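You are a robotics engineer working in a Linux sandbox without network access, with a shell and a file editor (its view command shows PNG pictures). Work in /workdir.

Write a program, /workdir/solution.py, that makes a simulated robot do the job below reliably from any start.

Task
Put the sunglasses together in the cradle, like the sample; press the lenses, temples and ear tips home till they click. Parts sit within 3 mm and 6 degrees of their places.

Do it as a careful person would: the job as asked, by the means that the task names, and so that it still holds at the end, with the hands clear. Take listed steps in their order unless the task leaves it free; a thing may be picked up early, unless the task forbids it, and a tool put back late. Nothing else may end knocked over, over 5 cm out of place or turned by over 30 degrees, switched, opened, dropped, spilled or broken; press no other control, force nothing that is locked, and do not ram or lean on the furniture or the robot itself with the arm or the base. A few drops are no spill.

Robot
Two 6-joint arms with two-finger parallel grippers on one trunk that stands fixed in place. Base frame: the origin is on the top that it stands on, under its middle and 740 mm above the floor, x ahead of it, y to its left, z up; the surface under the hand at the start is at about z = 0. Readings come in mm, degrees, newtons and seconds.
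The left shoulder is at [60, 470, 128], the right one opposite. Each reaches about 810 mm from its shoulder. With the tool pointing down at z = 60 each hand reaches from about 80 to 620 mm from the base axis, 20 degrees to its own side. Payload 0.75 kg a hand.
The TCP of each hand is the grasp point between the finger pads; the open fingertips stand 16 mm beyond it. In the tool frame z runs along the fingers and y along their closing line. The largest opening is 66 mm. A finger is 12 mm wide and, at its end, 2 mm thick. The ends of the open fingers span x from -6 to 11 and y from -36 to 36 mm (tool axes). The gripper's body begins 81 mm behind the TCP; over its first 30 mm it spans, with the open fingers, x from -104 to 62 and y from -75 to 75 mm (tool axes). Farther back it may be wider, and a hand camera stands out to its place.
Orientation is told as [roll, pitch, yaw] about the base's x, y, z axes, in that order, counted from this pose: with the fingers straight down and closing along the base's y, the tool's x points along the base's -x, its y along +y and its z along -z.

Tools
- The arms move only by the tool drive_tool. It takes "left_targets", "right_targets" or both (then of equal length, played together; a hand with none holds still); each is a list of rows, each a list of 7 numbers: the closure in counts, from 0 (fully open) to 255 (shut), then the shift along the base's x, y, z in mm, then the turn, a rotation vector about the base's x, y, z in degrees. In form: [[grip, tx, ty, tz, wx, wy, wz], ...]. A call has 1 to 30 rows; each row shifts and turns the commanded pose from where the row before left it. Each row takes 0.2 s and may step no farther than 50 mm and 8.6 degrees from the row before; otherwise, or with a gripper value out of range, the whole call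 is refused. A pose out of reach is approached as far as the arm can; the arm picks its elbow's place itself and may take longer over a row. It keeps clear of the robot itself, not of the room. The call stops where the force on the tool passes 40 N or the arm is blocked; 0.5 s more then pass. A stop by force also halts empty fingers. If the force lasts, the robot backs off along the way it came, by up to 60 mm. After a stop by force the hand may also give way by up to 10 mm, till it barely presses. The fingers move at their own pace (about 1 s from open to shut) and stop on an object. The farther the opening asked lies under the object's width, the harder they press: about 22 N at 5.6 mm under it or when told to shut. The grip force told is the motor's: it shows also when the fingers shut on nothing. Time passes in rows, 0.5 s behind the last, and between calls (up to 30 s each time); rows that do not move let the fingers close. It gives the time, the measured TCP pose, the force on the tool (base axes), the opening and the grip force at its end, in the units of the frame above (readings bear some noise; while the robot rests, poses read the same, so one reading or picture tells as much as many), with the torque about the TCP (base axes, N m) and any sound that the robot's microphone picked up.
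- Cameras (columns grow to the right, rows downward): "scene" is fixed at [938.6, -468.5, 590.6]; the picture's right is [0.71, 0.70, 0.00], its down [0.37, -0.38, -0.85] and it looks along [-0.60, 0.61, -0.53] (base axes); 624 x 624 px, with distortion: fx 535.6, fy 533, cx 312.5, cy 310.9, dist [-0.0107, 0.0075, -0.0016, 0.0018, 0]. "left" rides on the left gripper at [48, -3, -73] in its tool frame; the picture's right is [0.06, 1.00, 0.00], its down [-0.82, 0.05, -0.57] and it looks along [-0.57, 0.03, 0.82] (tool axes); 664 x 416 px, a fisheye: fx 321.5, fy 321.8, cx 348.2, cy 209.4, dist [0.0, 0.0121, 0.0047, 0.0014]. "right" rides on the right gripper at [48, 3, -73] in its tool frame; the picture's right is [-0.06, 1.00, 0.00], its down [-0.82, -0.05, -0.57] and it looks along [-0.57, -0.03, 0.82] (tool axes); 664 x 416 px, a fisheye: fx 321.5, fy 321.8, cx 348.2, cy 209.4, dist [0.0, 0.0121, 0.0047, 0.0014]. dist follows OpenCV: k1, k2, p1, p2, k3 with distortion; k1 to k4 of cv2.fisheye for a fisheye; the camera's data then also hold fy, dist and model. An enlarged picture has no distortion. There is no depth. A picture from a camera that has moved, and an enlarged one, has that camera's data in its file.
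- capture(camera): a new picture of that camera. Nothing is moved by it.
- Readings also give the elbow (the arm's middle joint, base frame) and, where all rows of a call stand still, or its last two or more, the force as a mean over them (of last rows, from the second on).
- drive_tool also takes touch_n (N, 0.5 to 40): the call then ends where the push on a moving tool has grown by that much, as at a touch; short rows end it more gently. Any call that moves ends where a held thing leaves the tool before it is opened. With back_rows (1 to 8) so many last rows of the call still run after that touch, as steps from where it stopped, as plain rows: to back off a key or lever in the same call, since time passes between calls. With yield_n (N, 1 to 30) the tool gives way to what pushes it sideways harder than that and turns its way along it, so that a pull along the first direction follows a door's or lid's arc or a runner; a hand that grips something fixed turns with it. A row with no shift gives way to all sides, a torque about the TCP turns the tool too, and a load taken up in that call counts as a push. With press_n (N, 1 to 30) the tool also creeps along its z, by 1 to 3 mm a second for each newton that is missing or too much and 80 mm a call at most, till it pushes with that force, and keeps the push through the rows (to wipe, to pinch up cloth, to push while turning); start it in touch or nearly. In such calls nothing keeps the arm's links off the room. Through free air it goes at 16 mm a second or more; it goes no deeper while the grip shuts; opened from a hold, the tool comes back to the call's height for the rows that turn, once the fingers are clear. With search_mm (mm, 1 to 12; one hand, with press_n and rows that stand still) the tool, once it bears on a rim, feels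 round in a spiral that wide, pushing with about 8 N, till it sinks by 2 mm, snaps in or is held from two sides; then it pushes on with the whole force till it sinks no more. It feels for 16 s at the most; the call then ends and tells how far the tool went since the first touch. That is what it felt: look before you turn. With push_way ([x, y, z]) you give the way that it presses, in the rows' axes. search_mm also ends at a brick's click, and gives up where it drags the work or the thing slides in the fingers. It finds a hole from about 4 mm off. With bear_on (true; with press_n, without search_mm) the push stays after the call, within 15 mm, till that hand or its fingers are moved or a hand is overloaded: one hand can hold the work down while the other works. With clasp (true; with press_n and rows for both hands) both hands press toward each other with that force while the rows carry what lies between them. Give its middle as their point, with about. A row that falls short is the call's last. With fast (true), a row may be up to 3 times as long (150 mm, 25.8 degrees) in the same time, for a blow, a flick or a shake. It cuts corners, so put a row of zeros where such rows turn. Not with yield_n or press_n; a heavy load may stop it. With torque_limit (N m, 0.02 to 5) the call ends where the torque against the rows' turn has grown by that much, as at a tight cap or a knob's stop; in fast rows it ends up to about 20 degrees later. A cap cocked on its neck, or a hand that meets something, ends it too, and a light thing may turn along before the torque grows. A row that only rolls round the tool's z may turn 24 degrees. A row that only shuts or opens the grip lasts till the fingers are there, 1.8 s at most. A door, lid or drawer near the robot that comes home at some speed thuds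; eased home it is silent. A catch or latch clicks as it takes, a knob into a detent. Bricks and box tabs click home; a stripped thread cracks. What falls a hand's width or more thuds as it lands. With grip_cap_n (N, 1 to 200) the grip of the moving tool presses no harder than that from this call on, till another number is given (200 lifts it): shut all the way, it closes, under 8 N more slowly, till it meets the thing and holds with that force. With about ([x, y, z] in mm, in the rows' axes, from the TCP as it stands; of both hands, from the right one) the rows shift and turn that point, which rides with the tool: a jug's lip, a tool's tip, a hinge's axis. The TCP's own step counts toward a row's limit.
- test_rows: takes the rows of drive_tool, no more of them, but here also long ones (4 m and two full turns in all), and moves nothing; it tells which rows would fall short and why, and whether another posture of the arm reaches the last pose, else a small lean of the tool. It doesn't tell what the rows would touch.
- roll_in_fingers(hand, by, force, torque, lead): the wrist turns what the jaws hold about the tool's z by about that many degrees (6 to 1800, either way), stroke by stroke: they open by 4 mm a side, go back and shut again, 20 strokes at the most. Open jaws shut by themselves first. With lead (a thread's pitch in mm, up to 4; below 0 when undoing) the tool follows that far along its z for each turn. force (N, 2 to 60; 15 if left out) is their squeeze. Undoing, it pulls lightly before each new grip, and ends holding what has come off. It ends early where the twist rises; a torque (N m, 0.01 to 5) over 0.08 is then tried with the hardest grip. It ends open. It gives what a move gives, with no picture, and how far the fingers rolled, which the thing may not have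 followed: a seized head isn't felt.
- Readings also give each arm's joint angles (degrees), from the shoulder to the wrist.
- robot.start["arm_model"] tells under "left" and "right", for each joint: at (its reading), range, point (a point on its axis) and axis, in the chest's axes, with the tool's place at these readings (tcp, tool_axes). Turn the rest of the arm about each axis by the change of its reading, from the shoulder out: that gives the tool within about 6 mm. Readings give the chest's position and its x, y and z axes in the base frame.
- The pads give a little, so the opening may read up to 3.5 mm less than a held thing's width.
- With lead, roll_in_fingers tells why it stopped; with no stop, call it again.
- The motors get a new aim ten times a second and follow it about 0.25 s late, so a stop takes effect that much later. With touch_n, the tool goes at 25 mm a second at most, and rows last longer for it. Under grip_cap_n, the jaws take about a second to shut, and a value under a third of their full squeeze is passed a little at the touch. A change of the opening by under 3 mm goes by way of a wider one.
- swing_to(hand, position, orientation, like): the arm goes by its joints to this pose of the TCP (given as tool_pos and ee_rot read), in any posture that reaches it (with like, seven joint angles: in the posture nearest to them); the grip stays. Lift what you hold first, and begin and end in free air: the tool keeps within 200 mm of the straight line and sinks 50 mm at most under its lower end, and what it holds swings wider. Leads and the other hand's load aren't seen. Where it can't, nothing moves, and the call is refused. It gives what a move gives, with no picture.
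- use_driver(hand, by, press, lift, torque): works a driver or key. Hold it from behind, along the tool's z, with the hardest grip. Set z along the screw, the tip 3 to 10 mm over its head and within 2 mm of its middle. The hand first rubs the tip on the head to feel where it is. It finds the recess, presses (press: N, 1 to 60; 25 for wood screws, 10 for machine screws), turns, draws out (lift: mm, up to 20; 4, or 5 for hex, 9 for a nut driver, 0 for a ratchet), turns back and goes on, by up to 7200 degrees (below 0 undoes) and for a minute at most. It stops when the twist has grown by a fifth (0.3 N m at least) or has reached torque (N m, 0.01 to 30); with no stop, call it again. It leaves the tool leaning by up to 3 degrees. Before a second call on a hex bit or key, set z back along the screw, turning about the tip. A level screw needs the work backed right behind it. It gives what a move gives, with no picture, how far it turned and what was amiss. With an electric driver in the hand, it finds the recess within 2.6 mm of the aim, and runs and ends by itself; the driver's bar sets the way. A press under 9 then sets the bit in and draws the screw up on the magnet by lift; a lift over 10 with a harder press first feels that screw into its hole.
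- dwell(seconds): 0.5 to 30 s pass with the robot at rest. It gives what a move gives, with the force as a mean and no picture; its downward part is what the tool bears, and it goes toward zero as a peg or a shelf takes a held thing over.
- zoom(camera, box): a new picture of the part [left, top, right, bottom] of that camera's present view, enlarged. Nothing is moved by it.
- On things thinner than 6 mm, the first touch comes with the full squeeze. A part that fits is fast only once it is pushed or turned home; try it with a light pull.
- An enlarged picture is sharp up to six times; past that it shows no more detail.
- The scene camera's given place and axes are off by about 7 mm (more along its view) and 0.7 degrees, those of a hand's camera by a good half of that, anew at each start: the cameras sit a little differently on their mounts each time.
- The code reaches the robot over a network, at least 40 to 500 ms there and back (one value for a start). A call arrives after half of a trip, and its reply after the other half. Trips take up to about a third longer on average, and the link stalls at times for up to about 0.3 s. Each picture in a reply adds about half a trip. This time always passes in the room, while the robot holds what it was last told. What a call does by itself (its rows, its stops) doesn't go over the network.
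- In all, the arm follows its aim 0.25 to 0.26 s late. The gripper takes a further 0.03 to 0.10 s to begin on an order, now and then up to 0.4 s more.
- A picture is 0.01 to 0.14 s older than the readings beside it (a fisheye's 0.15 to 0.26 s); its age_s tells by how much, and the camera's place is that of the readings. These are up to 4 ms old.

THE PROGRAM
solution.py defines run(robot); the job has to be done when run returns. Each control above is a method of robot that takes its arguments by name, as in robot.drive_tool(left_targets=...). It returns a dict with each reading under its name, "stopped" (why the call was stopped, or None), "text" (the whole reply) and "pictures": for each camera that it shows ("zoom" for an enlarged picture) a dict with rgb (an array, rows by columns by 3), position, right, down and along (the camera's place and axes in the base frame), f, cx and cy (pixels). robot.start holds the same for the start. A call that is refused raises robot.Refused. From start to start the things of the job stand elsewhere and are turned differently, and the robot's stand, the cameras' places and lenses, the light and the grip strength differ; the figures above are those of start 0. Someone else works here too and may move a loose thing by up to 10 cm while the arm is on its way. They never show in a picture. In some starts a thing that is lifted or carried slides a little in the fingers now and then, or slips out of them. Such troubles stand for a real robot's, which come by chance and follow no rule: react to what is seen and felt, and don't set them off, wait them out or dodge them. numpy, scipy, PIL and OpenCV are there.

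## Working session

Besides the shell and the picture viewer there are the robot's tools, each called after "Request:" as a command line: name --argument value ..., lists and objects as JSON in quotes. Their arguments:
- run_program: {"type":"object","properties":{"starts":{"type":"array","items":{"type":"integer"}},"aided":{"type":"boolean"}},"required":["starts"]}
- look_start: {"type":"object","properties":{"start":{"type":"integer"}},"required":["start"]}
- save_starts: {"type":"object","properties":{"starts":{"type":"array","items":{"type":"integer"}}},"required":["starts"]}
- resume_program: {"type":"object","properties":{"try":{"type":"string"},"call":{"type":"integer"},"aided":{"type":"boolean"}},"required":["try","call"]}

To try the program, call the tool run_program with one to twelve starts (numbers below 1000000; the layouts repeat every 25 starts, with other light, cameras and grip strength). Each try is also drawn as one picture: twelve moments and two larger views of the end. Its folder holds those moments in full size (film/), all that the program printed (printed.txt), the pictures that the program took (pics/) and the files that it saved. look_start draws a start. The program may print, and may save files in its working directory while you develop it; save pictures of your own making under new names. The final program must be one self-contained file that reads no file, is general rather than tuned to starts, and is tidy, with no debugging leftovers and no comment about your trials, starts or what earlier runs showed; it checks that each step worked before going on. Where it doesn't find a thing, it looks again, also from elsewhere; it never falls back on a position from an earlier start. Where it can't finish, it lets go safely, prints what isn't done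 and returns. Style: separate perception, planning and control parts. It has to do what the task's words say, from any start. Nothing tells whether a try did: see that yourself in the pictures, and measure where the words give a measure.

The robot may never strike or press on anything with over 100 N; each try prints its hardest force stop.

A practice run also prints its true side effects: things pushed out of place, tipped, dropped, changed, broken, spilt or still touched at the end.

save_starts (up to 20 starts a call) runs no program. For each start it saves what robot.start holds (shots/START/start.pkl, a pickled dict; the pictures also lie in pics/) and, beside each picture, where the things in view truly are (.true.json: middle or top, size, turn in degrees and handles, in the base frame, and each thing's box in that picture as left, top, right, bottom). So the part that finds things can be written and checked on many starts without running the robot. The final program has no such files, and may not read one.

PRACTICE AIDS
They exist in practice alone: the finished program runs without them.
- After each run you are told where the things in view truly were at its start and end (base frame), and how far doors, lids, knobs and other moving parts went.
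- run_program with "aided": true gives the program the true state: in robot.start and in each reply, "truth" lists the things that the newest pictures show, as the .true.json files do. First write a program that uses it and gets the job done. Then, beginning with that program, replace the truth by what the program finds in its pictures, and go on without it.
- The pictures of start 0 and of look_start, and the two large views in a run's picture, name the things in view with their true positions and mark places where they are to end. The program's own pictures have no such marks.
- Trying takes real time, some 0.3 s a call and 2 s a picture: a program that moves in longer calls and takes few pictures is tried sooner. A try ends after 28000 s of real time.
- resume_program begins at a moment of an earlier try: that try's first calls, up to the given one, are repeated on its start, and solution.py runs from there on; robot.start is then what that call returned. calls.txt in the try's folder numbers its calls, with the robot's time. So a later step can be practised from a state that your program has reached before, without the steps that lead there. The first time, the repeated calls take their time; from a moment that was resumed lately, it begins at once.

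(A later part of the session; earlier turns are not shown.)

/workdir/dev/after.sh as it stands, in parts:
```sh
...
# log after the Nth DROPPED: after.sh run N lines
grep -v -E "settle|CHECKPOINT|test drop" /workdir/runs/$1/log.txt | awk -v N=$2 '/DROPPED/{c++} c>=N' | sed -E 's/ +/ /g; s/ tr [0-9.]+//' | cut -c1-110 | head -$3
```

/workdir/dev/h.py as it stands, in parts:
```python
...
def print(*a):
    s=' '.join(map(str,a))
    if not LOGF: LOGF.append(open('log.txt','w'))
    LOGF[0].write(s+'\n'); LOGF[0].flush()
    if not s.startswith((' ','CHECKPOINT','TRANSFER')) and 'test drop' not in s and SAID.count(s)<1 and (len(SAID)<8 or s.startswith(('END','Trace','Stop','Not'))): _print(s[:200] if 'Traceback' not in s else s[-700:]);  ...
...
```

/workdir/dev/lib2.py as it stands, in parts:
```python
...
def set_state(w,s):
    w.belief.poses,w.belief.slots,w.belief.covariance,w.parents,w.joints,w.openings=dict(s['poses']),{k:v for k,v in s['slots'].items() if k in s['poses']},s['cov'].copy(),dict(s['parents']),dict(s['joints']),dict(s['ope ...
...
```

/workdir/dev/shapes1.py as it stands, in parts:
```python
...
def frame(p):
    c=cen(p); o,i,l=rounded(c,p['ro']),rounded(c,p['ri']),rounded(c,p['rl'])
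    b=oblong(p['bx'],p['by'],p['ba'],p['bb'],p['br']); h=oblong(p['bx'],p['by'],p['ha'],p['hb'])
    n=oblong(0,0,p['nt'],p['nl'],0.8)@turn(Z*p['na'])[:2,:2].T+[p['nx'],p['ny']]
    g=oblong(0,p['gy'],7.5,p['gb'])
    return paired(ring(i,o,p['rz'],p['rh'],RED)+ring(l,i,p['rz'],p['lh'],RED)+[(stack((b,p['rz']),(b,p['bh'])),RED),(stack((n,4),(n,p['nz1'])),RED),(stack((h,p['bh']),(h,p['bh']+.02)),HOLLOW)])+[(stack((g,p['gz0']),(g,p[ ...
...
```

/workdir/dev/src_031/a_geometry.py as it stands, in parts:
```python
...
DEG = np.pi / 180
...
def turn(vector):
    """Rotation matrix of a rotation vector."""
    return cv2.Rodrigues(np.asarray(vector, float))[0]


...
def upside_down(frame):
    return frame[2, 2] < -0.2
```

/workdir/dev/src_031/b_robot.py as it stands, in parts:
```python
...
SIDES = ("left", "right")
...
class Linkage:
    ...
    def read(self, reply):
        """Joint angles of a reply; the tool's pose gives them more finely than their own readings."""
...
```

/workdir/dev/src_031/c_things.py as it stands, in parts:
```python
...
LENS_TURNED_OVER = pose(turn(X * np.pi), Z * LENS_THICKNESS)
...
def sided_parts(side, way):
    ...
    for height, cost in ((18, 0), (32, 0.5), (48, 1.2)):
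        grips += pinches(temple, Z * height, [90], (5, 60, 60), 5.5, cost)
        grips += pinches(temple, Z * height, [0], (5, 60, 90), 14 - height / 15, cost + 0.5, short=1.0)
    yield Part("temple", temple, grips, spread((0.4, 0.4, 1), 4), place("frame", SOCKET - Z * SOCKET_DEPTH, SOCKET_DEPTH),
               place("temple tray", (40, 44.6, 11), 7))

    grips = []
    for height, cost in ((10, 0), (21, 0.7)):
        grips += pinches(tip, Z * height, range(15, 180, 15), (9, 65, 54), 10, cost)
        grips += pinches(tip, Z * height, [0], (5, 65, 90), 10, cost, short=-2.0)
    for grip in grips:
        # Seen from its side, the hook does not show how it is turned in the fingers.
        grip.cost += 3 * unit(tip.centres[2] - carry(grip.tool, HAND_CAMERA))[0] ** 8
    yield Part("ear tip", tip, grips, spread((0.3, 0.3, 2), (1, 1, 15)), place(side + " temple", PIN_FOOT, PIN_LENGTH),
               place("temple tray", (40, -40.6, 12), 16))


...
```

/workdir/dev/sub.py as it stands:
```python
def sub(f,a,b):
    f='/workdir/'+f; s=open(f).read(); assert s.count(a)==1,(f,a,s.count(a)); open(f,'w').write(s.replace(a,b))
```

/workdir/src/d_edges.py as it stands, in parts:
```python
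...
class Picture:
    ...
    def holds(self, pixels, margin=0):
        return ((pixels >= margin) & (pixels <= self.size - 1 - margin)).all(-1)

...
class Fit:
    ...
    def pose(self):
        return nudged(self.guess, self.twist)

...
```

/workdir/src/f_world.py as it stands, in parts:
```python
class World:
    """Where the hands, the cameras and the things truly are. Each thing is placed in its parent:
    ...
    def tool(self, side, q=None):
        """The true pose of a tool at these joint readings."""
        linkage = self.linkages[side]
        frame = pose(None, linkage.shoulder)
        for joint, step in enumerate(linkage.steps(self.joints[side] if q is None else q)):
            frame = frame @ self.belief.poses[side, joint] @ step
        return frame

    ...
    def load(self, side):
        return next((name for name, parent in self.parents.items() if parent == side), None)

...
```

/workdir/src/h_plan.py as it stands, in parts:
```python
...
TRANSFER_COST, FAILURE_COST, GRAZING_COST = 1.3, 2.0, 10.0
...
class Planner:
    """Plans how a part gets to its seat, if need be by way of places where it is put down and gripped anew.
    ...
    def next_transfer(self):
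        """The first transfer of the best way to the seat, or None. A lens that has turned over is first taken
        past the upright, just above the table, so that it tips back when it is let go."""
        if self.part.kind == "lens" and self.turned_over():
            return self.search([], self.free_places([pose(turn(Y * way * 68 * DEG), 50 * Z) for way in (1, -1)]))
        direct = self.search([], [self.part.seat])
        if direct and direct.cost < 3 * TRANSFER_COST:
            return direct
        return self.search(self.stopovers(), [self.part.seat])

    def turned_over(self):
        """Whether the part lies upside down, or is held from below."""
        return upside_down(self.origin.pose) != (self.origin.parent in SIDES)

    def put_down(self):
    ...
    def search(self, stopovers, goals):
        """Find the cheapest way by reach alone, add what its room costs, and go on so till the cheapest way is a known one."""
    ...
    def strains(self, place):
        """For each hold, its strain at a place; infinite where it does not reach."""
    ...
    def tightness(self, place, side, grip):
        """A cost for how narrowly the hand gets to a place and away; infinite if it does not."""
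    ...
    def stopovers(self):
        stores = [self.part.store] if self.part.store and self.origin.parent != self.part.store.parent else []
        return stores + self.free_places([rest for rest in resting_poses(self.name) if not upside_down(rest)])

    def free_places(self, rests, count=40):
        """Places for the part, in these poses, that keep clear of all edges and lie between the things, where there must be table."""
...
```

```bash
cd /workdir && cat > dev/p8.py <<'EOF'
exec(open('/workdir/dev/lib2.py').read())
d=pickle.load(open(f'/workdir/runs/{sys.argv[1]}/ck_{sys.argv[2]}.pkl','rb')); w=World(d['start']); set_state(w,d['world']); n=sys.argv[3]
P=Planner(w,n); S=P.stopovers(); print(len(S))
def ok(pl):
    a=P.strains(pl); return {i for i in np.nonzero(np.isfinite(a))[0] if np.isfinite(P.tightness(pl,*P.holds[i]))}
def nm(I): return sorted({(P.holds[i][0][0],round(P.holds[i][1].width),round(np.arcsin(-P.holds[i][1].tool[2,0])/DEG),int(np.sign(P.holds[i][1].tool[1,1]))) for i in I if P.holds[i][1].width>6})
print('origin',nm(ok(P.origin))); print('seat',nm(ok(P.part.seat))); print('store',nm(ok(S[0]))); print('table',nm(set().union(*[ok(p) for p in S[1:]])))
EOF
python3 dev/p8.py 033_start143 282 "left temple" | sed "s/[' ]//g" | cut -c1-1500
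```

```text
41
origin[(l,11,-90,1),(l,11,-85,1),(l,11,-80,1),(l,11,-75,1),(l,11,-70,1),(l,11,-65,1),(l,11,-60,1),(l,11,-55,1),(l,11,-50,1),(l,11,-45,1),(l,11,55,-1),(l,11,60,-1),(l,11,65,-1),(l,11,70,-1),(l,11,75,-1),(l,11,80,-1),(l,11,85,-1),(l,11,90,-1),(l,12,-90,1),(l,12,-85,1),(l,12,-80,1),(l,12,-75,1),(l,12,-70,1),(l,12,-65,1),(l,12,-60,1),(l,12,-55,1),(l,12,-50,1),(l,12,-45,1),(l,12,55,-1),(l,12,60,-1),(l,12,65,-1),(l,12,70,-1),(l,12,75,-1),(l,12,80,-1),(l,12,85,-1),(l,12,90,-1),(l,13,-90,1),(l,13,-85,1),(l,13,-80,1),(l,13,-75,1),(l,13,-70,1),(l,13,-65,1),(l,13,-60,1),(l,13,-55,1),(l,13,-50,1),(l,13,-45,1),(l,13,55,-1),(l,13,60,-1),(l,13,65,-1),(l,13,70,-1),(l,13,75,-1),(l,13,80,-1),(l,13,85,-1),(l,13,90,-1)]
seat[(l,11,-65,-1),(l,11,-60,-1),(l,11,-55,-1),(l,11,-50,-1),(l,11,-45,-1),(l,11,-40,-1),(l,11,-35,-1),(l,11,-30,-1),(l,11,-25,-1),(l,11,-20,-1),(l,11,-15,-1),(l,11,-15,1),(l,11,-10,-1),(l,11,-10,1),(l,11,-5,-1),(l,11,-5,1),(l,11,0,-1),(l,11,0,1),(l,11,5,-1),(l,11,5,1),(l,11,10,-1),(l,11,10,1),(l,11,15,-1),(l,11,15,1),(l,11,20,-1),(l,11,20,1),(l,11,25,-1),(l,11,25,1),(l,11,30,-1),(l,11,30,1),(l,11,35,-1),(l,11,35,1),(l,11,40,-1),(l,11,40,1),(l,11,45,1),(l,11,50,1),(l,11,55,1),(l,11,60,1),(l,11,65,1),(l,11,70,1),(l,11,75,1),(l,11,80,1),(l,11,85,1),(l,12,-60,-1),(l,12,-55,-1),(l,12,-50,-1),(l,12,-45,-1),(l,12,-40,-1),(l,12,-35,-1),(l,12,-30,-1),(l,12,-25,-1),(l,12,-20,-1),(l,12,-15,-1),(l,12,-10,-1),(l,12,-10,1),(l,12,-5,-1),(l,12,-5,1),(l,12,0,-1),(l,12,0,1),(l,12,5,-1),(l,12,5,1),(l,12,10,-1),(l,12,10,1),(l,12,15,-1),(l,12,15,1),(l,12,20,-1),(l,12,20,1),(l,12,25,-1),(l,12,25,1),(l,12,30,-1),(l,12,30,1),(l,12,35,-1),(l,12,35,1),(l,12,40,1),(l,12,45,1),(l,12,50,1),(l,12,55,1),(l,12,60,1),(l,12,65,1),(l,12,70,1),(l,12,75,1),(l,13,-55,-1),(l,13,-50,-1),(l,13,-45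,-1),(l,13,-40,-1),(l,13,-35,-1),(l,13,-30,-1),(l,13,-25,-1),(l,13,-10,1),(l,13,-5,-1),(l,13,-5,1),(l,13,0,-1),(l,13,0,1),(l,13,5,-1),(l,13,5,1),(l,13,10,-1),(l,13,10,1),(l,13,15,-1),(l,13,15,1),(l,13,20,-1),(l,13,20,1),(l,13,25,-1),(l,13,25,1),(l,13,30,-1),(l,13,30,1),(l,13,35,1),(l,13,40,1),(l,13,45,1),(l,13,50,1),(l,13,55,1),(l,13,60,1),(l,13,65,1),(r,11,-15,1),(r,11,-10,1),(r,11,-5,1),(r,11,10,-1),(r,11,15,-1),(r,11,20
store[(l,11,-50,-1),(l,11,-45,-1),(l,11,-40,-1),(l,11,-35,-1),(l,11,-30,-1),(l,11,-25,-1),(l,11,-20,-1),(l,11,-15,-1),(l,11,-10,-1),(l,11,-5,-1),(l,11,0,-1),(l,11,5,-1),(l,11,10,-1),(l,11,15,-1),(l,11,20,-1),(l,11,25,-1),(l,11,30,-1),(l,11,35,-1),(l,12,-45,-1),(l,12,-40,-1),(l,12,-35,-1),(l,12,-30,-1),(l,12,-25,-1),(l,12,-20,-1),(l,12,-15,-1),(l,12,-10,-1),(l,12,-5,-1),(l,12,0,-1),(l,12,5,-1),(l,12,10,-1),(l,12,15,-1),(l,12,20,-1),(l,12,25,-1),(l,12,30,-1),(l,13,-40,-1),(l,13,-35,-1),(l,13,-30,-1),(l,13,-25,-1),(l,13,-5,-1),(l,13,0,-1),(l,13,5,-1),(l,13,10,-1),(l,13,15,-1),(l,13,20,-1),(l,13,25,-1),(r,11,-50,-1),(r,11,-45,-1),(r,11,-40,-1),(r,11,-35,-1),(r,11,40,1),(r,11,45,1),(r,11,50,1),(r,12,-45,-1),(r,12,-40,-1),(r,12,-35,-1),(r,12,35,1),(r,12,40,1),(r,12,45,1),(r,12,50,1),(r,13,-40,-1),(r,13,-35,-1),(r,13,35,1),(r,13,40,1),(r,13,45,1)]
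table[(l,11,-90,-1),(l,11,-90,1),(l,11,-85,-1),(l,11,-85,1),(l,11,-80,-1),(l,11,-80,1),(l,11,-75,-1),(l,11,-75,1),(l,11,-70,-1),(l,11,-70,1),(l,11,-65,-1),(l,11,-65,1),(l,11,-60,-1),(l,11,-60,1),(l,11,-55,-1),(l,11,-55,1),(l,11,-50,-1),(l,11,-50,1),(l,11,-45,-1),(l,11,-45,1),(l,11,-40,-1),(l,11,-40,1),(l,11,50,-1),(l,11,50,1),(l,11,55,-1),(l,11,55,1),(l,11,60,-1),(l,11,60,1),(l,11,65,-1),(l,11,65,1),(l,11,70,-1),(l,11,70,1),(l,11,75,-1),(l,11,75,1),(l,11,80,-1),(l,11,80,1),(l,11,85,-1),(l,11,85,1),(l,11,90,-1),(l,11,90,1),(l,12,-90,-1),(l,12,-90,1),(l,12,-85,-1),(l,12,-85,1),(l,12,-80,-1),(l,12,-80,1),(l,12,-75,-1),(l,12,-75,1),(l,12,-70,-1),(l,12,-70,1),(l,12,-65,-1),(l,12,-65,1),(l,12,-60,-1),(l,12,-60,1),(l,12,-55,-1),(l,12,-55,1),(l,12,-50,-1),(l,12,-50,1),(l,12,-45,-1),(l,12,-45,1),(l,12,-40,-1),(l,12,-40,1),(l,12,50,-1),(l,12,50,1),(l,12,55,-1),(l,12,55,1),(l,12,60,-1),(l,12,60,1),(l,12,65,-1),(l,12,65,1),(l,12,70,-1),(l,12,70,1),(l,12,75,-1),(l,12,75,1),(l,12,80,-1),(l,12,80,1),(l,12,85,-1),(l,12,85,1),(l,12,90,-1),(l,12,90,1),(l,13,-90,-1),(l,13,-90,1),(l,13,-85,-1),(l,13,-85,1),(l,13,-80,-1),(l,13,-80,1),(l,13,-75,-1),(l,13,-75,1),(l,13,-70,-1),(l,13,-70,1),(l,13,-65,-1),(l,13,-65,1),(l,13,-60,-1),(l,13,-60,1),(l,13,-55,-1),(l,13,-55,1),(l,13,-50,-1),(l,13,-50,1),(l,13,-45,-1),(l,13,-45,1),(l,13,-40,-1),(l,13,-40,1),(l,13,50,-1),(l,13,50,1),(l,13,55,-1),(l,13,55,1),(l,13,60,-1),(l,13,60,1),(l,13,65,-1),(l,13,65,1),(l,13,70,-1),(l,13,70,1),(l,13,75,-1),(l,13,75,1),(l,
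```

```bash
cd /workdir && cat > /tmp/e.py <<'EOF'
exec(open('/workdir/dev/sub.py').read())
sub('src/c_things.py','range(15, 180, 15), (9, 65, 54), 10, cost)','range(15, 180, 15), (9, 65, 81), 10, cost)')
sub('src/h_plan.py','''        """The first transfer of the best way to the seat, or None. A lens that has turned over is first taken
        past the upright, just above the table, so that it tips back when it is let go."""
        if self.part.kind == "lens" and self.turned_over():
            return self.search([], self.free_places([pose(turn(Y * way * 68 * DEG), 50 * Z) for way in (1, -1)]))
        direct = self.search([], [self.part.seat])
        if direct and direct.cost < 3 * TRANSFER_COST:
            return direct
        return self.search(self.stopovers(), [self.part.seat])

    def turned_over(self):
        """Whether the part lies upside down, or is held from below."""
        return upside_down(self.origin.pose) != (self.origin.parent in SIDES)
''','''        """The first transfer of the best way to the seat, or None. A part that has its wrong side up is first taken
        past the upright, just above the table, so that it tips over when it is let go."""
        upper_side = self.origin.pose[2, :3] * (-1 if self.present_grip else 1)
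        if self.part.kind == "lens" and upper_side[2] < -0.5:
            return self.search([], self.free_places([pose(turn(Y * way * 68 * DEG), 50 * Z) for way in (1, -1)]))
        transfer = self.search([], [self.part.seat])
        if not transfer or transfer.cost > 3 * TRANSFER_COST:
            transfer = self.search(self.stopovers(), [self.part.seat])
        if not transfer and self.part.tall and abs(upper_side[0]) > 0.6:
            return self.search([], self.free_places([pose(turn(Y * np.sign(upper_side[0]) * 20 * DEG), 5 * Z)]))
        return transfer
''')
EOF
python3 /tmp/e.py; grep -n "def upside_down" -A2 src/*.py; grep -n upside_down src/*.py; python3 dev/p7.py 033_start141 618 "right ear tip" 3 | tail -5; python3 dev/p7.py 033_start143 282 "left temple" 0 | grep plan; time python3 dev/p1.py 2>&1 | cut -c1-200 | tail -26
```

```text
src/a_geometry.py:112:def upside_down(frame):
src/a_geometry.py-113-    return frame[2, 2] < -0.2
src/a_geometry.py-114-
src/a_geometry.py:112:def upside_down(frame):
src/h_plan.py:206:        return stores + self.free_places([rest for rest in resting_poses(self.name) if not upside_down(rest)])
plan None 1.4s
39
left w 10.0 lean -81 h 15 clean True cost 2.4 o 0.4 g inf tight inf [ -49.   53.   46.   16.   89. -157.] [6.  6.8]
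left w 10.0 lean -81 h 26 clean True cost 3.1 o 1.0 g inf tight inf [ -50.   57.   39.   16.   92. -156.] [4.4 4.1]
left w 10.0 lean 81 h 15 clean True cost 1.6 o 0.6 g inf tight inf [-50.  55.  42.  16.  91.  24.] [ 6.3 -0.4]
plan ('left', 10.8, 60, np.float64(23.1), None, array([ -3., 249.,   5.])) 2.4s
 0 |Fr17/22 0.9|Lr37/-0 2.5>Ll37/-4|Rr37/24 2.2|Rl6/10 0.6|Ll6/-0 0.4|Ll10/9h-165 0.5|Rl10/9h-165 0.6|4s
 1 |Fr17/-0 0.9|Lr37/-4 0.9|Rr37/-16 1.7|Rl12/-5 1.9|Ll6/-0 0.3|Rl10/27h45 1.0|Ll10/-0h-0 0.4|4s
 2 |Fr17/-0 0.5|Lr37/-4 0.7|Rr37/-4 1.0|Rl6/-0 0.6|Ll13/15 1.1|Ll10/27h-45 1.1|Rl10/-0h15 0.4|3s
 3 |Fl17/7 0.5|Lr37/8 0.9|Rr37/-0 0.7|Ll6/-0 0.6|Rl6/-0 0.4|Ll10/-0h-165 0.4|Rl10/-0h-0 0.8|3s
 4 |Fr17/-0 0.4|Lr37/-0 0.7|Rr37/8 1.0|Rl6/10 0.6|Ll6/-0 0.3|Ll10/9h15 0.5|Rl10/9h-15 0.5|3s
 5 |Fr17/-0 0.5|Lr37/-8 1.2|Rr37/4 0.8|Rl6/20 1.2|Ll6/40 g45 3.4|Ll10/-45h45 3.1|Rl10/36h-165 1.0|4s
 6 |Fl17/-0 0.4|Ll37/-4 0.9|Rl37/-20 2.3|Lr6/-0 0.6|Rr13/25 1.3|Lr10/-0h-0 0.5|Rr10/45h120 2.8|5s
 7 |Fl17/-7 0.7|Lr37/-0 2.6>Ll37/4|Rr37/-0 3.1>Rl37/12|Ll6/5 0.6|Rl13/25 1.4|Ll10/-0h15 0.5|Rl10/36h60 2.7|6s
 8 |Fr17/15 1.1|Lr37/-24 g46 2.9|Rr37/-12 g47 1.7|Rl11/-45 5.2|Ll13/15 1.1|Rl10/-45h-75 4.0|Ll10/27h165 1.2|4s
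 9 |Fl17/-0 0.4|Ll37/-4 0.9|Rl37/-20 2.2|Rr6/30 1.9|Lr6/-0 0.3|Rr10/27h45 1.3|Lr10/-0h15 0.5|3s
10 |Fr17/-0 2.0>Fl17/-0|Lr37/-0 2.5>Ll37/-0|Rr37/-0 2.5>Rl37/-4|Rl6/5 0.6|Ll6/-0 0.4|Ll10/9h-165 0.5|Rl10/-0h180 0.4|9s
11 |Fr13/18 2.0|Lr50/16 2.8|Rr50/12 2.5|Rl13/15 1.0|Ll11/40 g45 4.5|Rl10/27h-165 1.2|Ll10/45h-120 3.1|5s
12 |Fr17/7 1.0|Lr37/-8 1.2|Rr37/4 0.8|Ll6/15 0.7|Rl6/5 0.4|Ll10/18h-165 0.7|Rl10/18h-165 0.6|3s
13 |Fr17/15 0.8|Lr37/-0 0.7|Rr37/4 0.9|Rl6/45 1.8|Ll6/35 1.1|Rl10/45h15 1.8|Ll10/36h15 1.4|2s
14 |Fr17/-0 0.3|Lr37/-4 0.7|Rr37/-0 0.7|Rl6/20 0.7|Ll6/20 0.7|Ll10/27h-15 0.9|Rl10/27h-0 0.8|3s
15 |Fr17/-0 0.5|Lr37/-4 0.7|Rr37/-0 0.7|Rl6/15 0.9|Ll6/5 0.4|Rl10/18h30 0.8|Ll10/9h15 0.5|3s
16 |Fr17/15 1.2|Lr37/16 g48 1.8|Rr50/20 2.9|Rl6/30 1.4|Ll6/5 0.4|Rl10/27h30 1.0|Ll10/9h15 0.5|3s
17 |Fl17/-0 0.4|Ll37/-4 0.9|Rl37/-8 1.0|Lr6/-0 0.6|Rr12/25 1.8|Rr10/36h45 1.7|Lr10/-0h15 0.4|4s
18 |Fr17/15 0.9|Lr37/-8 1.1|Rr37/-4 0.8|Rl6/-0 1.1|Ll6/-0 0.4|Rl10/-0h15 0.6|Ll10/-0h15 0.4|4s
19 |Fr17/-0 0.5|Lr37/-0 0.7|Rr37/-4 0.7|Ll6/15 0.7|Rl6/10 0.5|Ll10/18h-165 0.8|Rl10/18h180 0.7|3s
20 |Fr17/-0 0.4|Lr37/4 0.8|Rr37/12 2.0|Rl6/10 1.1|Ll6/10 0.6|Ll10/18h-165 0.8|Rl10/9h-165 0.6|4s
21 |Fr17/-0 0.5|Lr37/4 0.8|Rr37/16 1.5|Rl6/50 2.0|Ll6/25 0.8|Rl10/45h30 1.7|Ll10/27h15 1.1|2s
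22 |Fr17/22 1.2|Lr37/-4 0.7|Rr37/-16 3.6>Rr37/-4|Rl6/15 0.8|Ll6/15 0.8|Ll10/18h-165 0.9|Rl10/9h180 0.6|5s
23 |Fl17/7 0.9|Ll37/-12 1.3|Rl37/-16 3.5>Rl37/4|Rr12/-5 2.0|Lr6/-5 0.6|Rr10/18h165 1.2|Lr10/9h-165 0.6|6s
24 |Fr17/-0 0.5|Lr37/-0 0.7|Rr37/-16 3.6>Rr37/-4|Rl6/15 1.3|Ll6/10 0.6|Ll10/18h-165 0.7|Rl10/9h-165 0.6|5s
real	1m40.463s
user	1m40.427s
sys	0m0.063s
```

```bash
cd /workdir && cat > /tmp/e.py <<'EOF'
exec(open('/workdir/dev/sub.py').read())
sub('src/h_plan.py','upper_side[2] < -0.5','upper_side[2] < -0.2')
sub('src/h_plan.py','if not upside_down(rest)]','if rest is not LENS_TURNED_OVER]')
sub('src/a_geometry.py','''def upside_down(frame):
    return frame[2, 2] < -0.2


''','')
EOF
python3 /tmp/e.py; dev/build.sh
```

```text
(no output)
```

Request:
run_program --starts '[150,151,152,153,154,155,156,157,158,159,160,161]'

```text
start 150: the program ran to its end; ended at 524 s after 346 calls; force stops 0; side effects: none; picture: runs/034_start150/film.png
truly, at the start (base frame, mm): frame cradle middle [418.0, 111.0, 11.0], turned -135.0 degrees; sunglasses frame middle [240.0, -226.0, 20.0], turned -94.0 degrees; left tinted lens middle [354.0, -172.0, 19.0], turned 116.0 degrees; right tinted lens middle [392.0, -252.0, 19.0], turned 116.0 degrees; left temple middle [333.0, 305.0, 62.0], turned 87.0 degrees; right temple middle [337.0, 383.0, 62.0], turned 87.0 degrees; ear tip middle [425.0, 299.0, 41.0], turned 87.0 degrees; ear tip middle [430.0, 379.0, 41.0], turned 87.0 degrees; job tray middle [333.0, -232.0, 8.0], turned 116.0 degrees; job tray middle [380.0, 342.0, 14.0], turned 87.0 degrees; mounted sample middle [93.0, 150.0, 90.0], turned 97.0 degrees
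truly, at the end (base frame, mm): frame cradle middle [418.0, 111.0, 11.0], turned -135.0 degrees; sunglasses frame middle [418.0, 111.0, 21.0], turned -136.0 degrees; left tinted lens middle [443.0, 135.0, 19.0], turned -136.0 degrees; right tinted lens middle [392.0, 87.0, 19.0], turned -136.0 degrees; left temple middle [474.0, 150.0, 71.0], turned -136.0 degrees; right temple middle [376.0, 57.0, 71.0], turned -137.0 degrees; ear tip middle [467.0, 154.0, 134.0], turned -134.0 degrees; ear tip middle [372.0, 63.0, 134.0], turned -135.0 degrees; job tray middle [381.0, 341.0, 14.0], turned 86.0 degrees; job tray middle [333.0, -232.0, 8.0], turned 116.0 degrees; mounted sample middle [93.0, 150.0, 90.0], turned 97.0 degrees
END mounted 7 clicks 6 pops 0 calls 346 real 838 cpu 22

start 151: the program ran to its end; ended at 493 s after 332 calls; force stops 0; side effects: none; picture: runs/034_start151/film.png
truly, at the start (base frame, mm): frame cradle middle [177.0, 9.0, 11.0], turned -58.0 degrees; sunglasses frame middle [-46.0, -279.0, 17.0], turned -14.0 degrees; left tinted lens middle [82.0, -241.0, 19.0], turned 88.0 degrees; right tinted lens middle [79.0, -330.0, 19.0], turned 88.0 degrees; left temple middle [5.0, 255.0, 62.0], turned 65.0 degrees; right temple middle [39.0, 326.0, 62.0], turned 65.0 degrees; ear tip middle [89.0, 215.0, 41.0], turned 65.0 degrees; ear tip middle [123.0, 288.0, 41.0], turned 65.0 degrees; job tray middle [63.0, 271.0, 14.0], turned 65.0 degrees; job tray middle [36.0, -284.0, 8.0], turned 88.0 degrees
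truly, at the end (base frame, mm): frame cradle middle [177.0, 9.0, 11.0], turned -58.0 degrees; sunglasses frame middle [178.0, 10.0, 21.0], turned -57.0 degrees; left tinted lens middle [159.0, 40.0, 19.0], turned -57.0 degrees; right tinted lens middle [197.0, -19.0, 19.0], turned -57.0 degrees; left temple middle [150.0, 73.0, 71.0], turned -57.0 degrees; right temple middle [223.0, -41.0, 71.0], turned -57.0 degrees; ear tip middle [145.0, 67.0, 134.0], turned -57.0 degrees; ear tip middle [216.0, -43.0, 134.0], turned -57.0 degrees; job tray middle [63.0, 268.0, 14.0], turned 64.0 degrees; job tray middle [36.0, -284.0, 8.0], turned 88.0 degrees
END mounted 7 clicks 6 pops 0 calls 332 real 784 cpu 25

start 152: the program ran to its end; ended at 423 s after 356 calls; force stops 0; side effects: none; picture: runs/034_start152/film.png
truly, at the start (base frame, mm): frame cradle middle [188.0, -43.0, 11.0], turned 81.0 degrees; sunglasses frame middle [-38.0, -263.0, 20.0], turned -157.0 degrees; left tinted lens middle [91.0, -226.0, 19.0], turned 86.0 degrees; right tinted lens middle [84.0, -314.0, 19.0], turned 86.0 degrees; left temple middle [106.0, 184.0, 62.0], turned 91.0 degrees; right temple middle [105.0, 262.0, 62.0], turned 91.0 degrees; ear tip middle [198.0, 185.0, 41.0], turned 91.0 degrees; ear tip middle [197.0, 265.0, 41.0], turned 91.0 degrees; job tray middle [150.0, 224.0, 14.0], turned 91.0 degrees; job tray middle [43.0, -266.0, 8.0], turned 86.0 degrees
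truly, at the end (base frame, mm): frame cradle middle [188.0, -43.0, 11.0], turned 81.0 degrees; sunglasses frame middle [188.0, -42.0, 21.0], turned 81.0 degrees; left tinted lens middle [183.0, -76.0, 19.0], turned 81.0 degrees; right tinted lens middle [193.0, -8.0, 19.0], turned 80.0 degrees; left temple middle [168.0, -108.0, 71.0], turned 82.0 degrees; right temple middle [188.0, 26.0, 71.0], turned 82.0 degrees; ear tip middle [175.0, -106.0, 134.0], turned 83.0 degrees; ear tip middle [195.0, 23.0, 134.0], turned 82.0 degrees; job tray middle [150.0, 222.0, 14.0], turned 91.0 degrees; job tray middle [43.0, -266.0, 8.0], turned 86.0 degrees
left ear tip: it has slid in the fingers
END mounted 7 clicks 6 pops 0 calls 356 real 757 cpu 25

start 153: the program ran to its end; ended at 414 s after 342 calls; force stops 0; side effects: none; picture: runs/034_start153/film.png
truly, at the start (base frame, mm): frame cradle middle [212.0, 35.0, 11.0], turned -88.0 degrees; sunglasses frame middle [397.0, -5.0, 7.0], turned 111.0 degrees; left tinted lens middle [319.0, -178.0, 19.0], turned 104.0 degrees; right tinted lens middle [340.0, -264.0, 19.0], turned 104.0 degrees; left temple middle [239.0, 302.0, 62.0], turned 73.0 degrees; right temple middle [262.0, 377.0, 62.0], turned 73.0 degrees; ear tip middle [327.0, 274.0, 41.0], turned 73.0 degrees; ear tip middle [350.0, 351.0, 41.0], turned 73.0 degrees; job tray middle [286.0, -232.0, 8.0], turned 104.0 degrees; job tray middle [294.0, 326.0, 14.0], turned 73.0 degrees; mounted sample middle [56.0, 162.0, 90.0], turned 102.0 degrees
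truly, at the end (base frame, mm): frame cradle middle [212.0, 35.0, 11.0], turned -88.0 degrees; sunglasses frame middle [213.0, 34.0, 21.0], turned -89.0 degrees; left tinted lens middle [212.0, 69.0, 19.0], turned -88.0 degrees; right tinted lens middle [214.0, 0.0, 19.0], turned -89.0 degrees; left temple middle [222.0, 102.0, 71.0], turned -88.0 degrees; right temple middle [225.0, -33.0, 71.0], turned -87.0 degrees; ear tip middle [215.0, 100.0, 134.0], turned -89.0 degrees; ear tip middle [217.0, -31.0, 134.0], turned -88.0 degrees; job tray middle [297.0, 324.0, 14.0], turned 72.0 degrees; job tray middle [286.0, -232.0, 8.0], turned 104.0 degrees
END mounted 7 clicks 6 pops 0 calls 342 real 705 cpu 22

start 154: the program ran to its end; ended at 347 s after 338 calls; force stops 0; side effects: none; picture: runs/034_start154/film.png
truly, at the start (base frame, mm): frame cradle middle [301.0, 16.0, 11.0], turned 24.0 degrees; sunglasses frame middle [160.0, -281.0, 14.0], turned -26.0 degrees; left tinted lens middle [343.0, -234.0, 19.0], turned 93.0 degrees; right tinted lens middle [348.0, -322.0, 19.0], turned 93.0 degrees; left temple middle [385.0, 246.0, 62.0], turned 86.0 degrees; right temple middle [390.0, 325.0, 62.0], turned 86.0 degrees; ear tip middle [477.0, 240.0, 41.0], turned 86.0 degrees; ear tip middle [482.0, 319.0, 41.0], turned 86.0 degrees; job tray middle [432.0, 283.0, 14.0], turned 86.0 degrees; mounted sample middle [111.0, -45.0, 90.0], turned 85.0 degrees; job tray middle [301.0, -281.0, 8.0], turned 93.0 degrees
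truly, at the end (base frame, mm): frame cradle middle [301.0, 16.0, 11.0], turned 24.0 degrees; sunglasses frame middle [301.0, 16.0, 21.0], turned 24.0 degrees; left tinted lens middle [269.0, 2.0, 19.0], turned 25.0 degrees; right tinted lens middle [332.0, 30.0, 19.0], turned 24.0 degrees; left temple middle [235.0, -2.0, 71.0], turned 23.0 degrees; right temple middle [358.0, 53.0, 71.0], turned 24.0 degrees; ear tip middle [239.0, -8.0, 134.0], turned 23.0 degrees; ear tip middle [359.0, 46.0, 134.0], turned 24.0 degrees; job tray middle [301.0, -281.0, 8.0], turned 93.0 degrees; job tray middle [433.0, 284.0, 14.0], turned 87.0 degrees; face cloth middle [242.0, 758.0, 19.0], its own corners [[196.0, 859.0, 3.0], [189.0, 722.0, 6.0], [279.0, 630.0, 3.0], [319.0, 810.0, 4.0]], 32% lying open
left lens: it has slid in the fingers
END mounted 7 clicks 6 pops 0 calls 338 real 658 cpu 22

start 155: the program ran to its end; ended at 407 s after 358 calls; force stops 0; side effects: none; picture: runs/034_start155/film.png
truly, at the start (base frame, mm): frame cradle middle [427.0, -57.0, 11.0], turned -170.0 degrees; sunglasses frame middle [224.0, -402.0, 18.0], turned 69.0 degrees; left tinted lens middle [352.0, -257.0, 19.0], turned 102.0 degrees; right tinted lens middle [370.0, -344.0, 19.0], turned 102.0 degrees; left temple middle [325.0, 181.0, 62.0], turned 80.0 degrees; right temple middle [338.0, 258.0, 62.0], turned 80.0 degrees; ear tip middle [415.0, 164.0, 41.0], turned 80.0 degrees; ear tip middle [429.0, 243.0, 41.0], turned 80.0 degrees; job tray middle [376.0, 212.0, 14.0], turned 80.0 degrees; job tray middle [317.0, -309.0, 8.0], turned 102.0 degrees; mounted sample middle [63.0, -175.0, 90.0], turned 117.0 degrees
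truly, at the end (base frame, mm): frame cradle middle [427.0, -57.0, 11.0], turned -170.0 degrees; sunglasses frame middle [426.0, -57.0, 21.0], turned -170.0 degrees; left tinted lens middle [460.0, -51.0, 19.0], turned -170.0 degrees; right tinted lens middle [392.0, -63.0, 19.0], turned -169.0 degrees; left temple middle [494.0, -55.0, 71.0], turned -170.0 degrees; right temple middle [361.0, -79.0, 71.0], turned -172.0 degrees; ear tip middle [491.0, -48.0, 134.0], turned -169.0 degrees; ear tip middle [362.0, -72.0, 134.0], turned -171.0 degrees; job tray middle [317.0, -309.0, 8.0], turned 102.0 degrees; job tray middle [375.0, 212.0, 14.0], turned 80.0 degrees; face cloth middle [192.0, 708.0, 19.0], its own corners [[146.0, 809.0, 3.0], [139.0, 672.0, 6.0], [229.0, 580.0, 3.0], [269.0, 760.0, 4.0]], 32% lying open
left ear tip: the push misses its seat
left ear tip: the left temple is not seen where it was
END mounted 7 clicks 7 pops 1 calls 358 real 752 cpu 26

start 156: the program ran to its end; ended at 447 s after 360 calls; force stops 0; side effects: none; picture: runs/034_start156/film.png
truly, at the start (base frame, mm): frame cradle middle [191.0, 71.0, 11.0], turned 76.0 degrees; sunglasses frame middle [212.0, 249.0, 17.0], turned -168.0 degrees; left tinted lens middle [90.0, 265.0, 19.0], turned -90.0 degrees; right tinted lens middle [90.0, 354.0, 19.0], turned -90.0 degrees; left temple middle [141.0, -206.0, 62.0], turned -75.0 degrees; right temple middle [162.0, -281.0, 62.0], turned -75.0 degrees; ear tip middle [52.0, -229.0, 41.0], turned -75.0 degrees; ear tip middle [73.0, -306.0, 41.0], turned -75.0 degrees; mounted sample middle [395.0, -73.0, 90.0], turned -105.0 degrees; job tray middle [108.0, -255.0, 14.0], turned -75.0 degrees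; job tray middle [135.0, 309.0, 8.0], turned -90.0 degrees
truly, at the end (base frame, mm): frame cradle middle [191.0, 71.0, 11.0], turned 76.0 degrees; sunglasses frame middle [190.0, 72.0, 21.0], turned 75.0 degrees; left tinted lens middle [181.0, 38.0, 19.0], turned 76.0 degrees; right tinted lens middle [199.0, 105.0, 19.0], turned 76.0 degrees; left temple middle [163.0, 9.0, 71.0], turned 75.0 degrees; right temple middle [198.0, 140.0, 71.0], turned 75.0 degrees; ear tip middle [170.0, 9.0, 134.0], turned 74.0 degrees; ear tip middle [204.0, 136.0, 134.0], turned 75.0 degrees; job tray middle [135.0, 309.0, 8.0], turned -90.0 degrees; job tray middle [110.0, -251.0, 14.0], turned -75.0 degrees; face cloth middle [258.0, -758.0, 19.0], its own corners [[304.0, -859.0, 3.0], [311.0, -722.0, 6.0], [221.0, -630.0, 3.0], [181.0, -810.0, 4.0]], 32% lying open; mounted sample middle [395.0, -73.0, 90.0], turned -105.0 degrees; lens towel middle [439.0, -754.0, 14.0], its own corners [[399.0, -726.0, 4.0], [375.0, -671.0, 22.0], [562.0, -745.0, 1.0], [469.0, -865.0, 4.0]], 37% lying open
right lens: it has slid in the fingers
END mounted 7 clicks 6 pops 0 calls 360 real 784 cpu 41

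start 157: the program ran to its end; ended at 501 s after 375 calls; force stops 0; side effects: none; picture: runs/034_start157/film.png
truly, at the start (base frame, mm): frame cradle middle [436.0, 48.0, 11.0], turned -60.0 degrees; sunglasses frame middle [264.0, -3.0, 7.0], turned 85.0 degrees; left tinted lens middle [423.0, -291.0, 19.0], turned 78.0 degrees; right tinted lens middle [404.0, -378.0, 19.0], turned 78.0 degrees; left temple middle [380.0, 256.0, 62.0], turned 99.0 degrees; right temple middle [367.0, 334.0, 62.0], turned 99.0 degrees; ear tip middle [471.0, 270.0, 41.0], turned 99.0 degrees; ear tip middle [458.0, 349.0, 41.0], turned 99.0 degrees; mounted sample middle [131.0, -144.0, 90.0], turned 101.0 degrees; job tray middle [418.0, 302.0, 14.0], turned 99.0 degrees; job tray middle [370.0, -325.0, 8.0], turned 78.0 degrees
truly, at the end (base frame, mm): frame cradle middle [436.0, 48.0, 11.0], turned -60.0 degrees; sunglasses frame middle [436.0, 49.0, 21.0], turned -61.0 degrees; left tinted lens middle [419.0, 80.0, 19.0], turned -60.0 degrees; right tinted lens middle [453.0, 19.0, 19.0], turned -62.0 degrees; left temple middle [412.0, 113.0, 71.0], turned -62.0 degrees; right temple middle [478.0, -5.0, 71.0], turned -61.0 degrees; ear tip middle [407.0, 108.0, 134.0], turned -62.0 degrees; ear tip middle [471.0, -7.0, 134.0], turned -60.0 degrees; job tray middle [370.0, -325.0, 8.0], turned 78.0 degrees; job tray middle [419.0, 302.0, 14.0], turned 98.0 degrees; mounted sample middle [131.0, -144.0, 90.0], turned 101.0 degrees; face cloth middle [242.0, 758.0, 19.0], its own corners [[196.0, 859.0, 3.0], [189.0, 722.0, 6.0], [279.0, 630.0, 3.0], [319.0, 810.0, 4.0]], 32% lying open
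END mounted 7 clicks 6 pops 0 calls 375 real 845 cpu 24

start 158: the program ran to its end; ended at 627 s after 518 calls; force stops 0; side effects: none; picture: runs/034_start158/film.png
truly, at the start (base frame, mm): frame cradle middle [466.0, -26.0, 11.0], turned -73.0 degrees; sunglasses frame middle [401.0, -335.0, 14.0], turned 91.0 degrees; left tinted lens middle [326.0, -309.0, 19.0], turned 91.0 degrees; right tinted lens middle [328.0, -398.0, 19.0], turned 91.0 degrees; left temple middle [336.0, 184.0, 62.0], turned 118.0 degrees; right temple middle [299.0, 254.0, 62.0], turned 118.0 degrees; ear tip middle [418.0, 226.0, 41.0], turned 118.0 degrees; ear tip middle [381.0, 297.0, 41.0], turned 118.0 degrees; job tray middle [357.0, 240.0, 14.0], turned 118.0 degrees; job tray middle [283.0, -355.0, 8.0], turned 91.0 degrees; mounted sample middle [61.0, -186.0, 90.0], turned 52.0 degrees
truly, at the end (base frame, mm): frame cradle middle [467.0, -26.0, 11.0], turned -72.0 degrees; sunglasses frame middle [467.0, -26.0, 21.0], turned -74.0 degrees; left tinted lens middle [457.0, 7.0, 19.0], turned -75.0 degrees; right tinted lens middle [477.0, -60.0, 19.0], turned -74.0 degrees; left temple middle [458.0, 42.0, 71.0], turned -70.0 degrees; right temple middle [496.0, -88.0, 71.0], turned -74.0 degrees; ear tip middle [452.0, 38.0, 134.0], turned -73.0 degrees; ear tip middle [488.0, -88.0, 134.0], turned -72.0 degrees; job tray middle [283.0, -355.0, 8.0], turned 91.0 degrees; job tray middle [358.0, 239.0, 14.0], turned 117.0 degrees; face cloth middle [192.0, 708.0, 19.0], its own corners [[146.0, 809.0, 3.0], [139.0, 672.0, 6.0], [229.0, 580.0, 3.0], [269.0, 760.0, 4.0]], 32% lying open; mounted sample middle [61.0, -186.0, 90.0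], turned 52.0 degrees
right temple: it has slid in the fingers
right temple: the left hand does not get to its place
right temple: the push misses its seat
right temple: it has slipped out of the fingers
right ear tip: the right hand does not get to its place
END mounted 7 clicks 6 pops 0 calls 518 real 1107 cpu 70

start 159: the program ran to its end; ended at 475 s after 324 calls; force stops 0; side effects: none; picture: runs/034_start159/film.png
truly, at the start (base frame, mm): frame cradle middle [238.0, 32.0, 11.0], turned 97.0 degrees; sunglasses frame middle [6.0, 205.0, 13.0], turned 90.0 degrees; left tinted lens middle [86.0, 263.0, 19.0], turned -91.0 degrees; right tinted lens middle [88.0, 351.0, 19.0], turned -91.0 degrees; left temple middle [132.0, -248.0, 62.0], turned -103.0 degrees; right temple middle [114.0, -325.0, 62.0], turned -103.0 degrees; ear tip middle [43.0, -226.0, 41.0], turned -103.0 degrees; ear tip middle [24.0, -304.0, 41.0], turned -103.0 degrees; mounted sample middle [401.0, -38.0, 90.0], turned -72.0 degrees; job tray middle [80.0, -276.0, 14.0], turned -103.0 degrees; job tray middle [132.0, 306.0, 8.0], turned -91.0 degrees
truly, at the end (base frame, mm): frame cradle middle [238.0, 32.0, 11.0], turned 97.0 degrees; sunglasses frame middle [237.0, 31.0, 21.0], turned 98.0 degrees; left tinted lens middle [241.0, -3.0, 19.0], turned 99.0 degrees; right tinted lens middle [232.0, 66.0, 19.0], turned 98.0 degrees; left temple middle [235.0, -37.0, 71.0], turned 97.0 degrees; right temple middle [218.0, 97.0, 71.0], turned 98.0 degrees; ear tip middle [243.0, -34.0, 134.0], turned 96.0 degrees; ear tip middle [225.0, 96.0, 134.0], turned 98.0 degrees; job tray middle [132.0, 306.0, 8.0], turned -91.0 degrees; job tray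 middle [79.0, -270.0, 14.0], turned -104.0 degrees; face cloth middle [258.0, -758.0, 19.0], its own corners [[304.0, -859.0, 3.0], [311.0, -722.0, 6.0], [221.0, -630.0, 3.0], [182.0, -810.0, 4.0]], 32% lying open; lens towel middle [439.0, -753.0, 14.0], its own corners [[399.0, -726.0, 4.0], [375.0, -671.0, 22.0], [562.0, -745.0, 1.0], [469.0, -865.0, 4.0]], 37% lying open
END mounted 7 clicks 6 pops 0 calls 324 real 802 cpu 25

start 160: the program ran to its end; ended at 459 s after 393 calls; force stops 0; side effects: none; picture: runs/034_start160/film.png
truly, at the start (base frame, mm): frame cradle middle [377.0, 142.0, 11.0], turned -177.0 degrees; sunglasses frame middle [230.0, -299.0, 18.0], turned -39.0 degrees; left tinted lens middle [354.0, -194.0, 19.0], turned 98.0 degrees; right tinted lens middle [367.0, -282.0, 19.0], turned 98.0 degrees; left temple middle [262.0, 294.0, 62.0], turned 91.0 degrees; right temple middle [261.0, 373.0, 62.0], turned 91.0 degrees; ear tip middle [354.0, 294.0, 41.0], turned 91.0 degrees; ear tip middle [353.0, 374.0, 41.0], turned 91.0 degrees; job tray middle [307.0, 334.0, 14.0], turned 91.0 degrees; job tray middle [316.0, -244.0, 8.0], turned 98.0 degrees
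truly, at the end (base frame, mm): frame cradle middle [377.0, 142.0, 11.0], turned -177.0 degrees; sunglasses frame middle [377.0, 143.0, 21.0], turned -177.0 degrees; left tinted lens middle [412.0, 145.0, 19.0], turned -175.0 degrees; right tinted lens middle [342.0, 141.0, 19.0], turned -176.0 degrees; left temple middle [445.0, 136.0, 71.0], turned -175.0 degrees; right temple middle [310.0, 129.0, 71.0], turned -179.0 degrees; ear tip middle [443.0, 143.0, 134.0], turned -177.0 degrees; ear tip middle [312.0, 137.0, 134.0], turned -178.0 degrees; job tray middle [309.0, 333.0, 14.0], turned 90.0 degrees; job tray middle [316.0, -244.0, 8.0], turned 98.0 degrees; mounted sample middle [112.0, 154.0, 90.0], turned 93.0 degrees
END mounted 7 clicks 6 pops 0 calls 393 real 794 cpu 32

start 161: the program ran to its end; ended at 409 s after 358 calls; force stops 0; side effects: none; picture: runs/034_start161/film.png
truly, at the start (base frame, mm): frame cradle middle [454.0, -22.0, 11.0], turned 146.0 degrees; sunglasses frame middle [363.0, -313.0, 19.0], turned -73.0 degrees; left tinted lens middle [432.0, -337.0, 19.0], turned 104.0 degrees; right tinted lens middle [452.0, -423.0, 19.0], turned 104.0 degrees; left temple middle [352.0, 194.0, 62.0], turned 73.0 degrees; right temple middle [375.0, 269.0, 62.0], turned 73.0 degrees; ear tip middle [440.0, 167.0, 41.0], turned 73.0 degrees; ear tip middle [463.0, 244.0, 41.0], turned 73.0 degrees; job tray middle [406.0, 219.0, 14.0], turned 73.0 degrees; mounted sample middle [158.0, 61.0, 90.0], turned 124.0 degrees; job tray middle [399.0, -391.0, 8.0], turned 104.0 degrees
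truly, at the end (base frame, mm): frame cradle middle [454.0, -22.0, 11.0], turned 146.0 degrees; sunglasses frame middle [454.0, -21.0, 21.0], turned 146.0 degrees; left tinted lens middle [482.0, -41.0, 19.0], turned 146.0 degrees; right tinted lens middle [425.0, -2.0, 19.0], turned 147.0 degrees; left temple middle [504.0, -67.0, 71.0], turned 145.0 degrees; right temple middle [392.0, 8.0, 71.0], turned 146.0 degrees; ear tip middle [506.0, -60.0, 135.0], turned 146.0 degrees; ear tip middle [398.0, 12.0, 134.0], turned 146.0 degrees; job tray middle [399.0, -391.0, 8.0], turned 104.0 degrees; job tray middle [408.0, 218.0, 14.0], turned 73.0 degrees
frame: the right arm stopped: stopped in row 9 (right hand): the held thing left the tool; the commanded pose is now the measured one
END mounted 7 clicks 7 pops 1 calls 358 real 716 cpu 28
```

```bash
cd /workdir; ls runs/034_start155 | grep -v -E "^(ov_|ck_)"; cp -r src dev/src_034; grep -v -E "settle|CHECKPOINT" runs/034_start155/log.txt | awk '/TRANSFER left ear tip/{c++} c>=1' | sed -E 's/ +/ /g; s/ tr [0-9.]+//' | cut -c1-120 | head -60
```

```text
calls.txt
film
film.png
log.pkl
log.txt
pics
printed.txt
solution.py
TRANSFER left ear tip left 10 -45 4.44 left temple move
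 [250] l sees left ear tip 1.00 n162 [-0.12 0.93 -0.49] [ 0.3 0.1 -0.2]
 [254] l sees left ear tip 0.93 n236 [-0.15 0.08 -0.43] [ 0.1 -0.2 -0.2]
 crept [-0.2 -0.3 -0.8]
 width 9.1
 [260] l sees left ear tip 0.98 n141 [-0.36 0.36 -0.21] [ 0.8 -0.6 -0.4]
 [266] l load left ear tip True 0.81/0.99 | 0.95 1.00 | 0.91 1.00 6 [-0.01 0.05 -0.18] [0. 0. 0.1] 9.1 sd 0.5
 [268] l sees left temple 0.74 n51 [ 0.16 0.03 -0.04] [ 0.3 0.1 -0. ]
 [271] l sees left temple 0.44! n22 [-0.16 -0.11 0.08] [ 0. -0. -0.]
 [271] l sees left temple 0.32! n58 [ 0.29 -0.13 0.08] [2.3 7.7 1.2]
 [271] l sees left temple 0.81 n33 [ 4.2 -1.47 0.06] [ 3.2 3.5 -0.5]
 [272] EXTRA ['heard: pop'] None
 lower (0, 0) [ 0.2 0.97 12.25]
 press 2 [-1.83 1.75 0.2 ]
 press 4 [ -5.19 4.58 -11.92]
left ear tip: the push misses its seat
TRANSFER left ear tip left 10.1 -45 4.1 left temple move
 [282] l load left ear tip True 0.65/0.58 | 0.90 0.98 | 0.96 0.97 6 [-0.08 0.05 0.31] [ 0.1 -0. -0.1] 9.1 sd 0.4
 [284] l sees left temple 0.19! n43 [-0. 0.01 0.14] [-0.1 -0.1 -0.2]
 [284] l sees left temple 0.35! n43 [-0.13 -0.08 -0.02] [ 2. 3.8 -1.9]
 [284] l sees left temple 0.57 n38 [ 1.98 -0.31 0.22] [0.7 4.1 1.3]
 [284] l sees frame 0.90 n107 [-1.3 0.45 0.87] [0.1 0.1 0.1]
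 [284] l sees left temple 0.24! n42 [-0.1 0.01 0.25] [-0.2 -0.1 -0.1]
left ear tip: the left temple is not seen where it was
 [292] r sees left temple 0.03! n183 [-0.38 0.63 0.16] [0.2 0.1 0.2]
 [292] r sees left temple 1.00 n183 [-0.96 2.09 0.27] [-3.7 -4.3 -0.5]
 [292] r sees left temple 0.99 n185 [-1.4 1.79 -0.28] [-3.6 -4.4 -0.1]
 [294] r sees left temple 1.00 n185 [-0.18 0.35 -0.18] [ 0.2 -0. 0.2]
 [296] s sees left temple 0.97 n110 [-0.51 -0.33 -1.12] [ 0.1 -0.3 0.1]
TRANSFER left ear tip left 10.1 -45 4.08 left temple move
 [303] l load left ear tip True 0.77/0.96 | 0.95 1.00 | 0.96 1.00 6 [-0.18 -0.04 -0.05] [ 0.1 -0. 0.2] 9.1 sd 0.4
 [305] l sees left temple 0.88 n42 [-0.29 -0.02 0.14] [ 0. -0.1 0. ]
 [308] l sees left temple 0.64 n17 [-0.11 -0.04 0.11] [-0. -0.2 -0.1]
 [308] l sees left temple 0.64 n17 [-0.06 -0.07 0.04] [-0.1 -0.2 -0.8]
 [308] l sees left temple 0.68 n39 [ 5. 1.63 -0.03] [ 3.4 4.4 -2.4]
 lower (0, 0) [ 0.59 -1.47 14.73]
 lower (0, 0) [-0.64 -0.89 13.06]
 [314] EXTRA ['heard: snap'] None
 press 2 [-0.01 -2. 5.15]
 [315] EXTRA ['heard: snap'] None
 press 4 [-1.15 -1.42 0.54]
 [319] s sees left ear tip 1.00 n89 [ 2.04 -0.14 -1.65] [-0.7 -0.4 -0.3]
 [321] l sees left ear tip 0.95 n218 [-0.45 0.52 -0.23] [ 0.3 -0. 0.1]
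TRANSFER right ear tip left 10 36 2.3 right temple move
 [325] l sees right ear tip 1.00 n154 [0.37 1.33 0.2 ] [ 0.3 0. -0.1]
 [329] l sees right ear tip 1.00 n210 [-0.22 0.43 0.2 ] [ 0.2 0.1 -0. ]
 crept [-0.5 0.2 -0.3]
 width 9.1
 [335] l sees right ear tip 1.00 n132 [0.16 0.41 0.45] [0.1 0.5 0.4]
 [340] l load right ear tip True 0.65/0.97 | 1.00 1.00 | 1.00 1.00 6 [-0.02 0.06 0.08] [ 0. 0.4 -0. ] 9.1 sd 0.3
 [342] l sees right temple 0.96 n103 [ 0.07 -0. -0.03] [ 0.1 -0. -0.2]
 [345] l sees right temple 0.92 n139 [ 0.09 -0.23 0.02] [-0.1 -0.1 -0.4]
 lower (0, 0) [-0.08 0.45 12.89]
 press 2 [-0.38 0.19 5.71]
 press 4 [-0.53 0.77 1.94]
 [351] EXTRA ['heard: snap'] None
 press 7 [-1.65 2.12 -0. ]
 [355] s sees right ear tip 1.00 n84 [ 0.73 -1.79 -1.37] [-0.2 -0.4 -0.2]
 [357] l sees right ear tip 1.00 n204 [ 0.16 0.51 -0.04] [0.2 0.3 0.2]
END mounted 7 clicks 7 pops 1 calls 358 real 752 cpu 26
```

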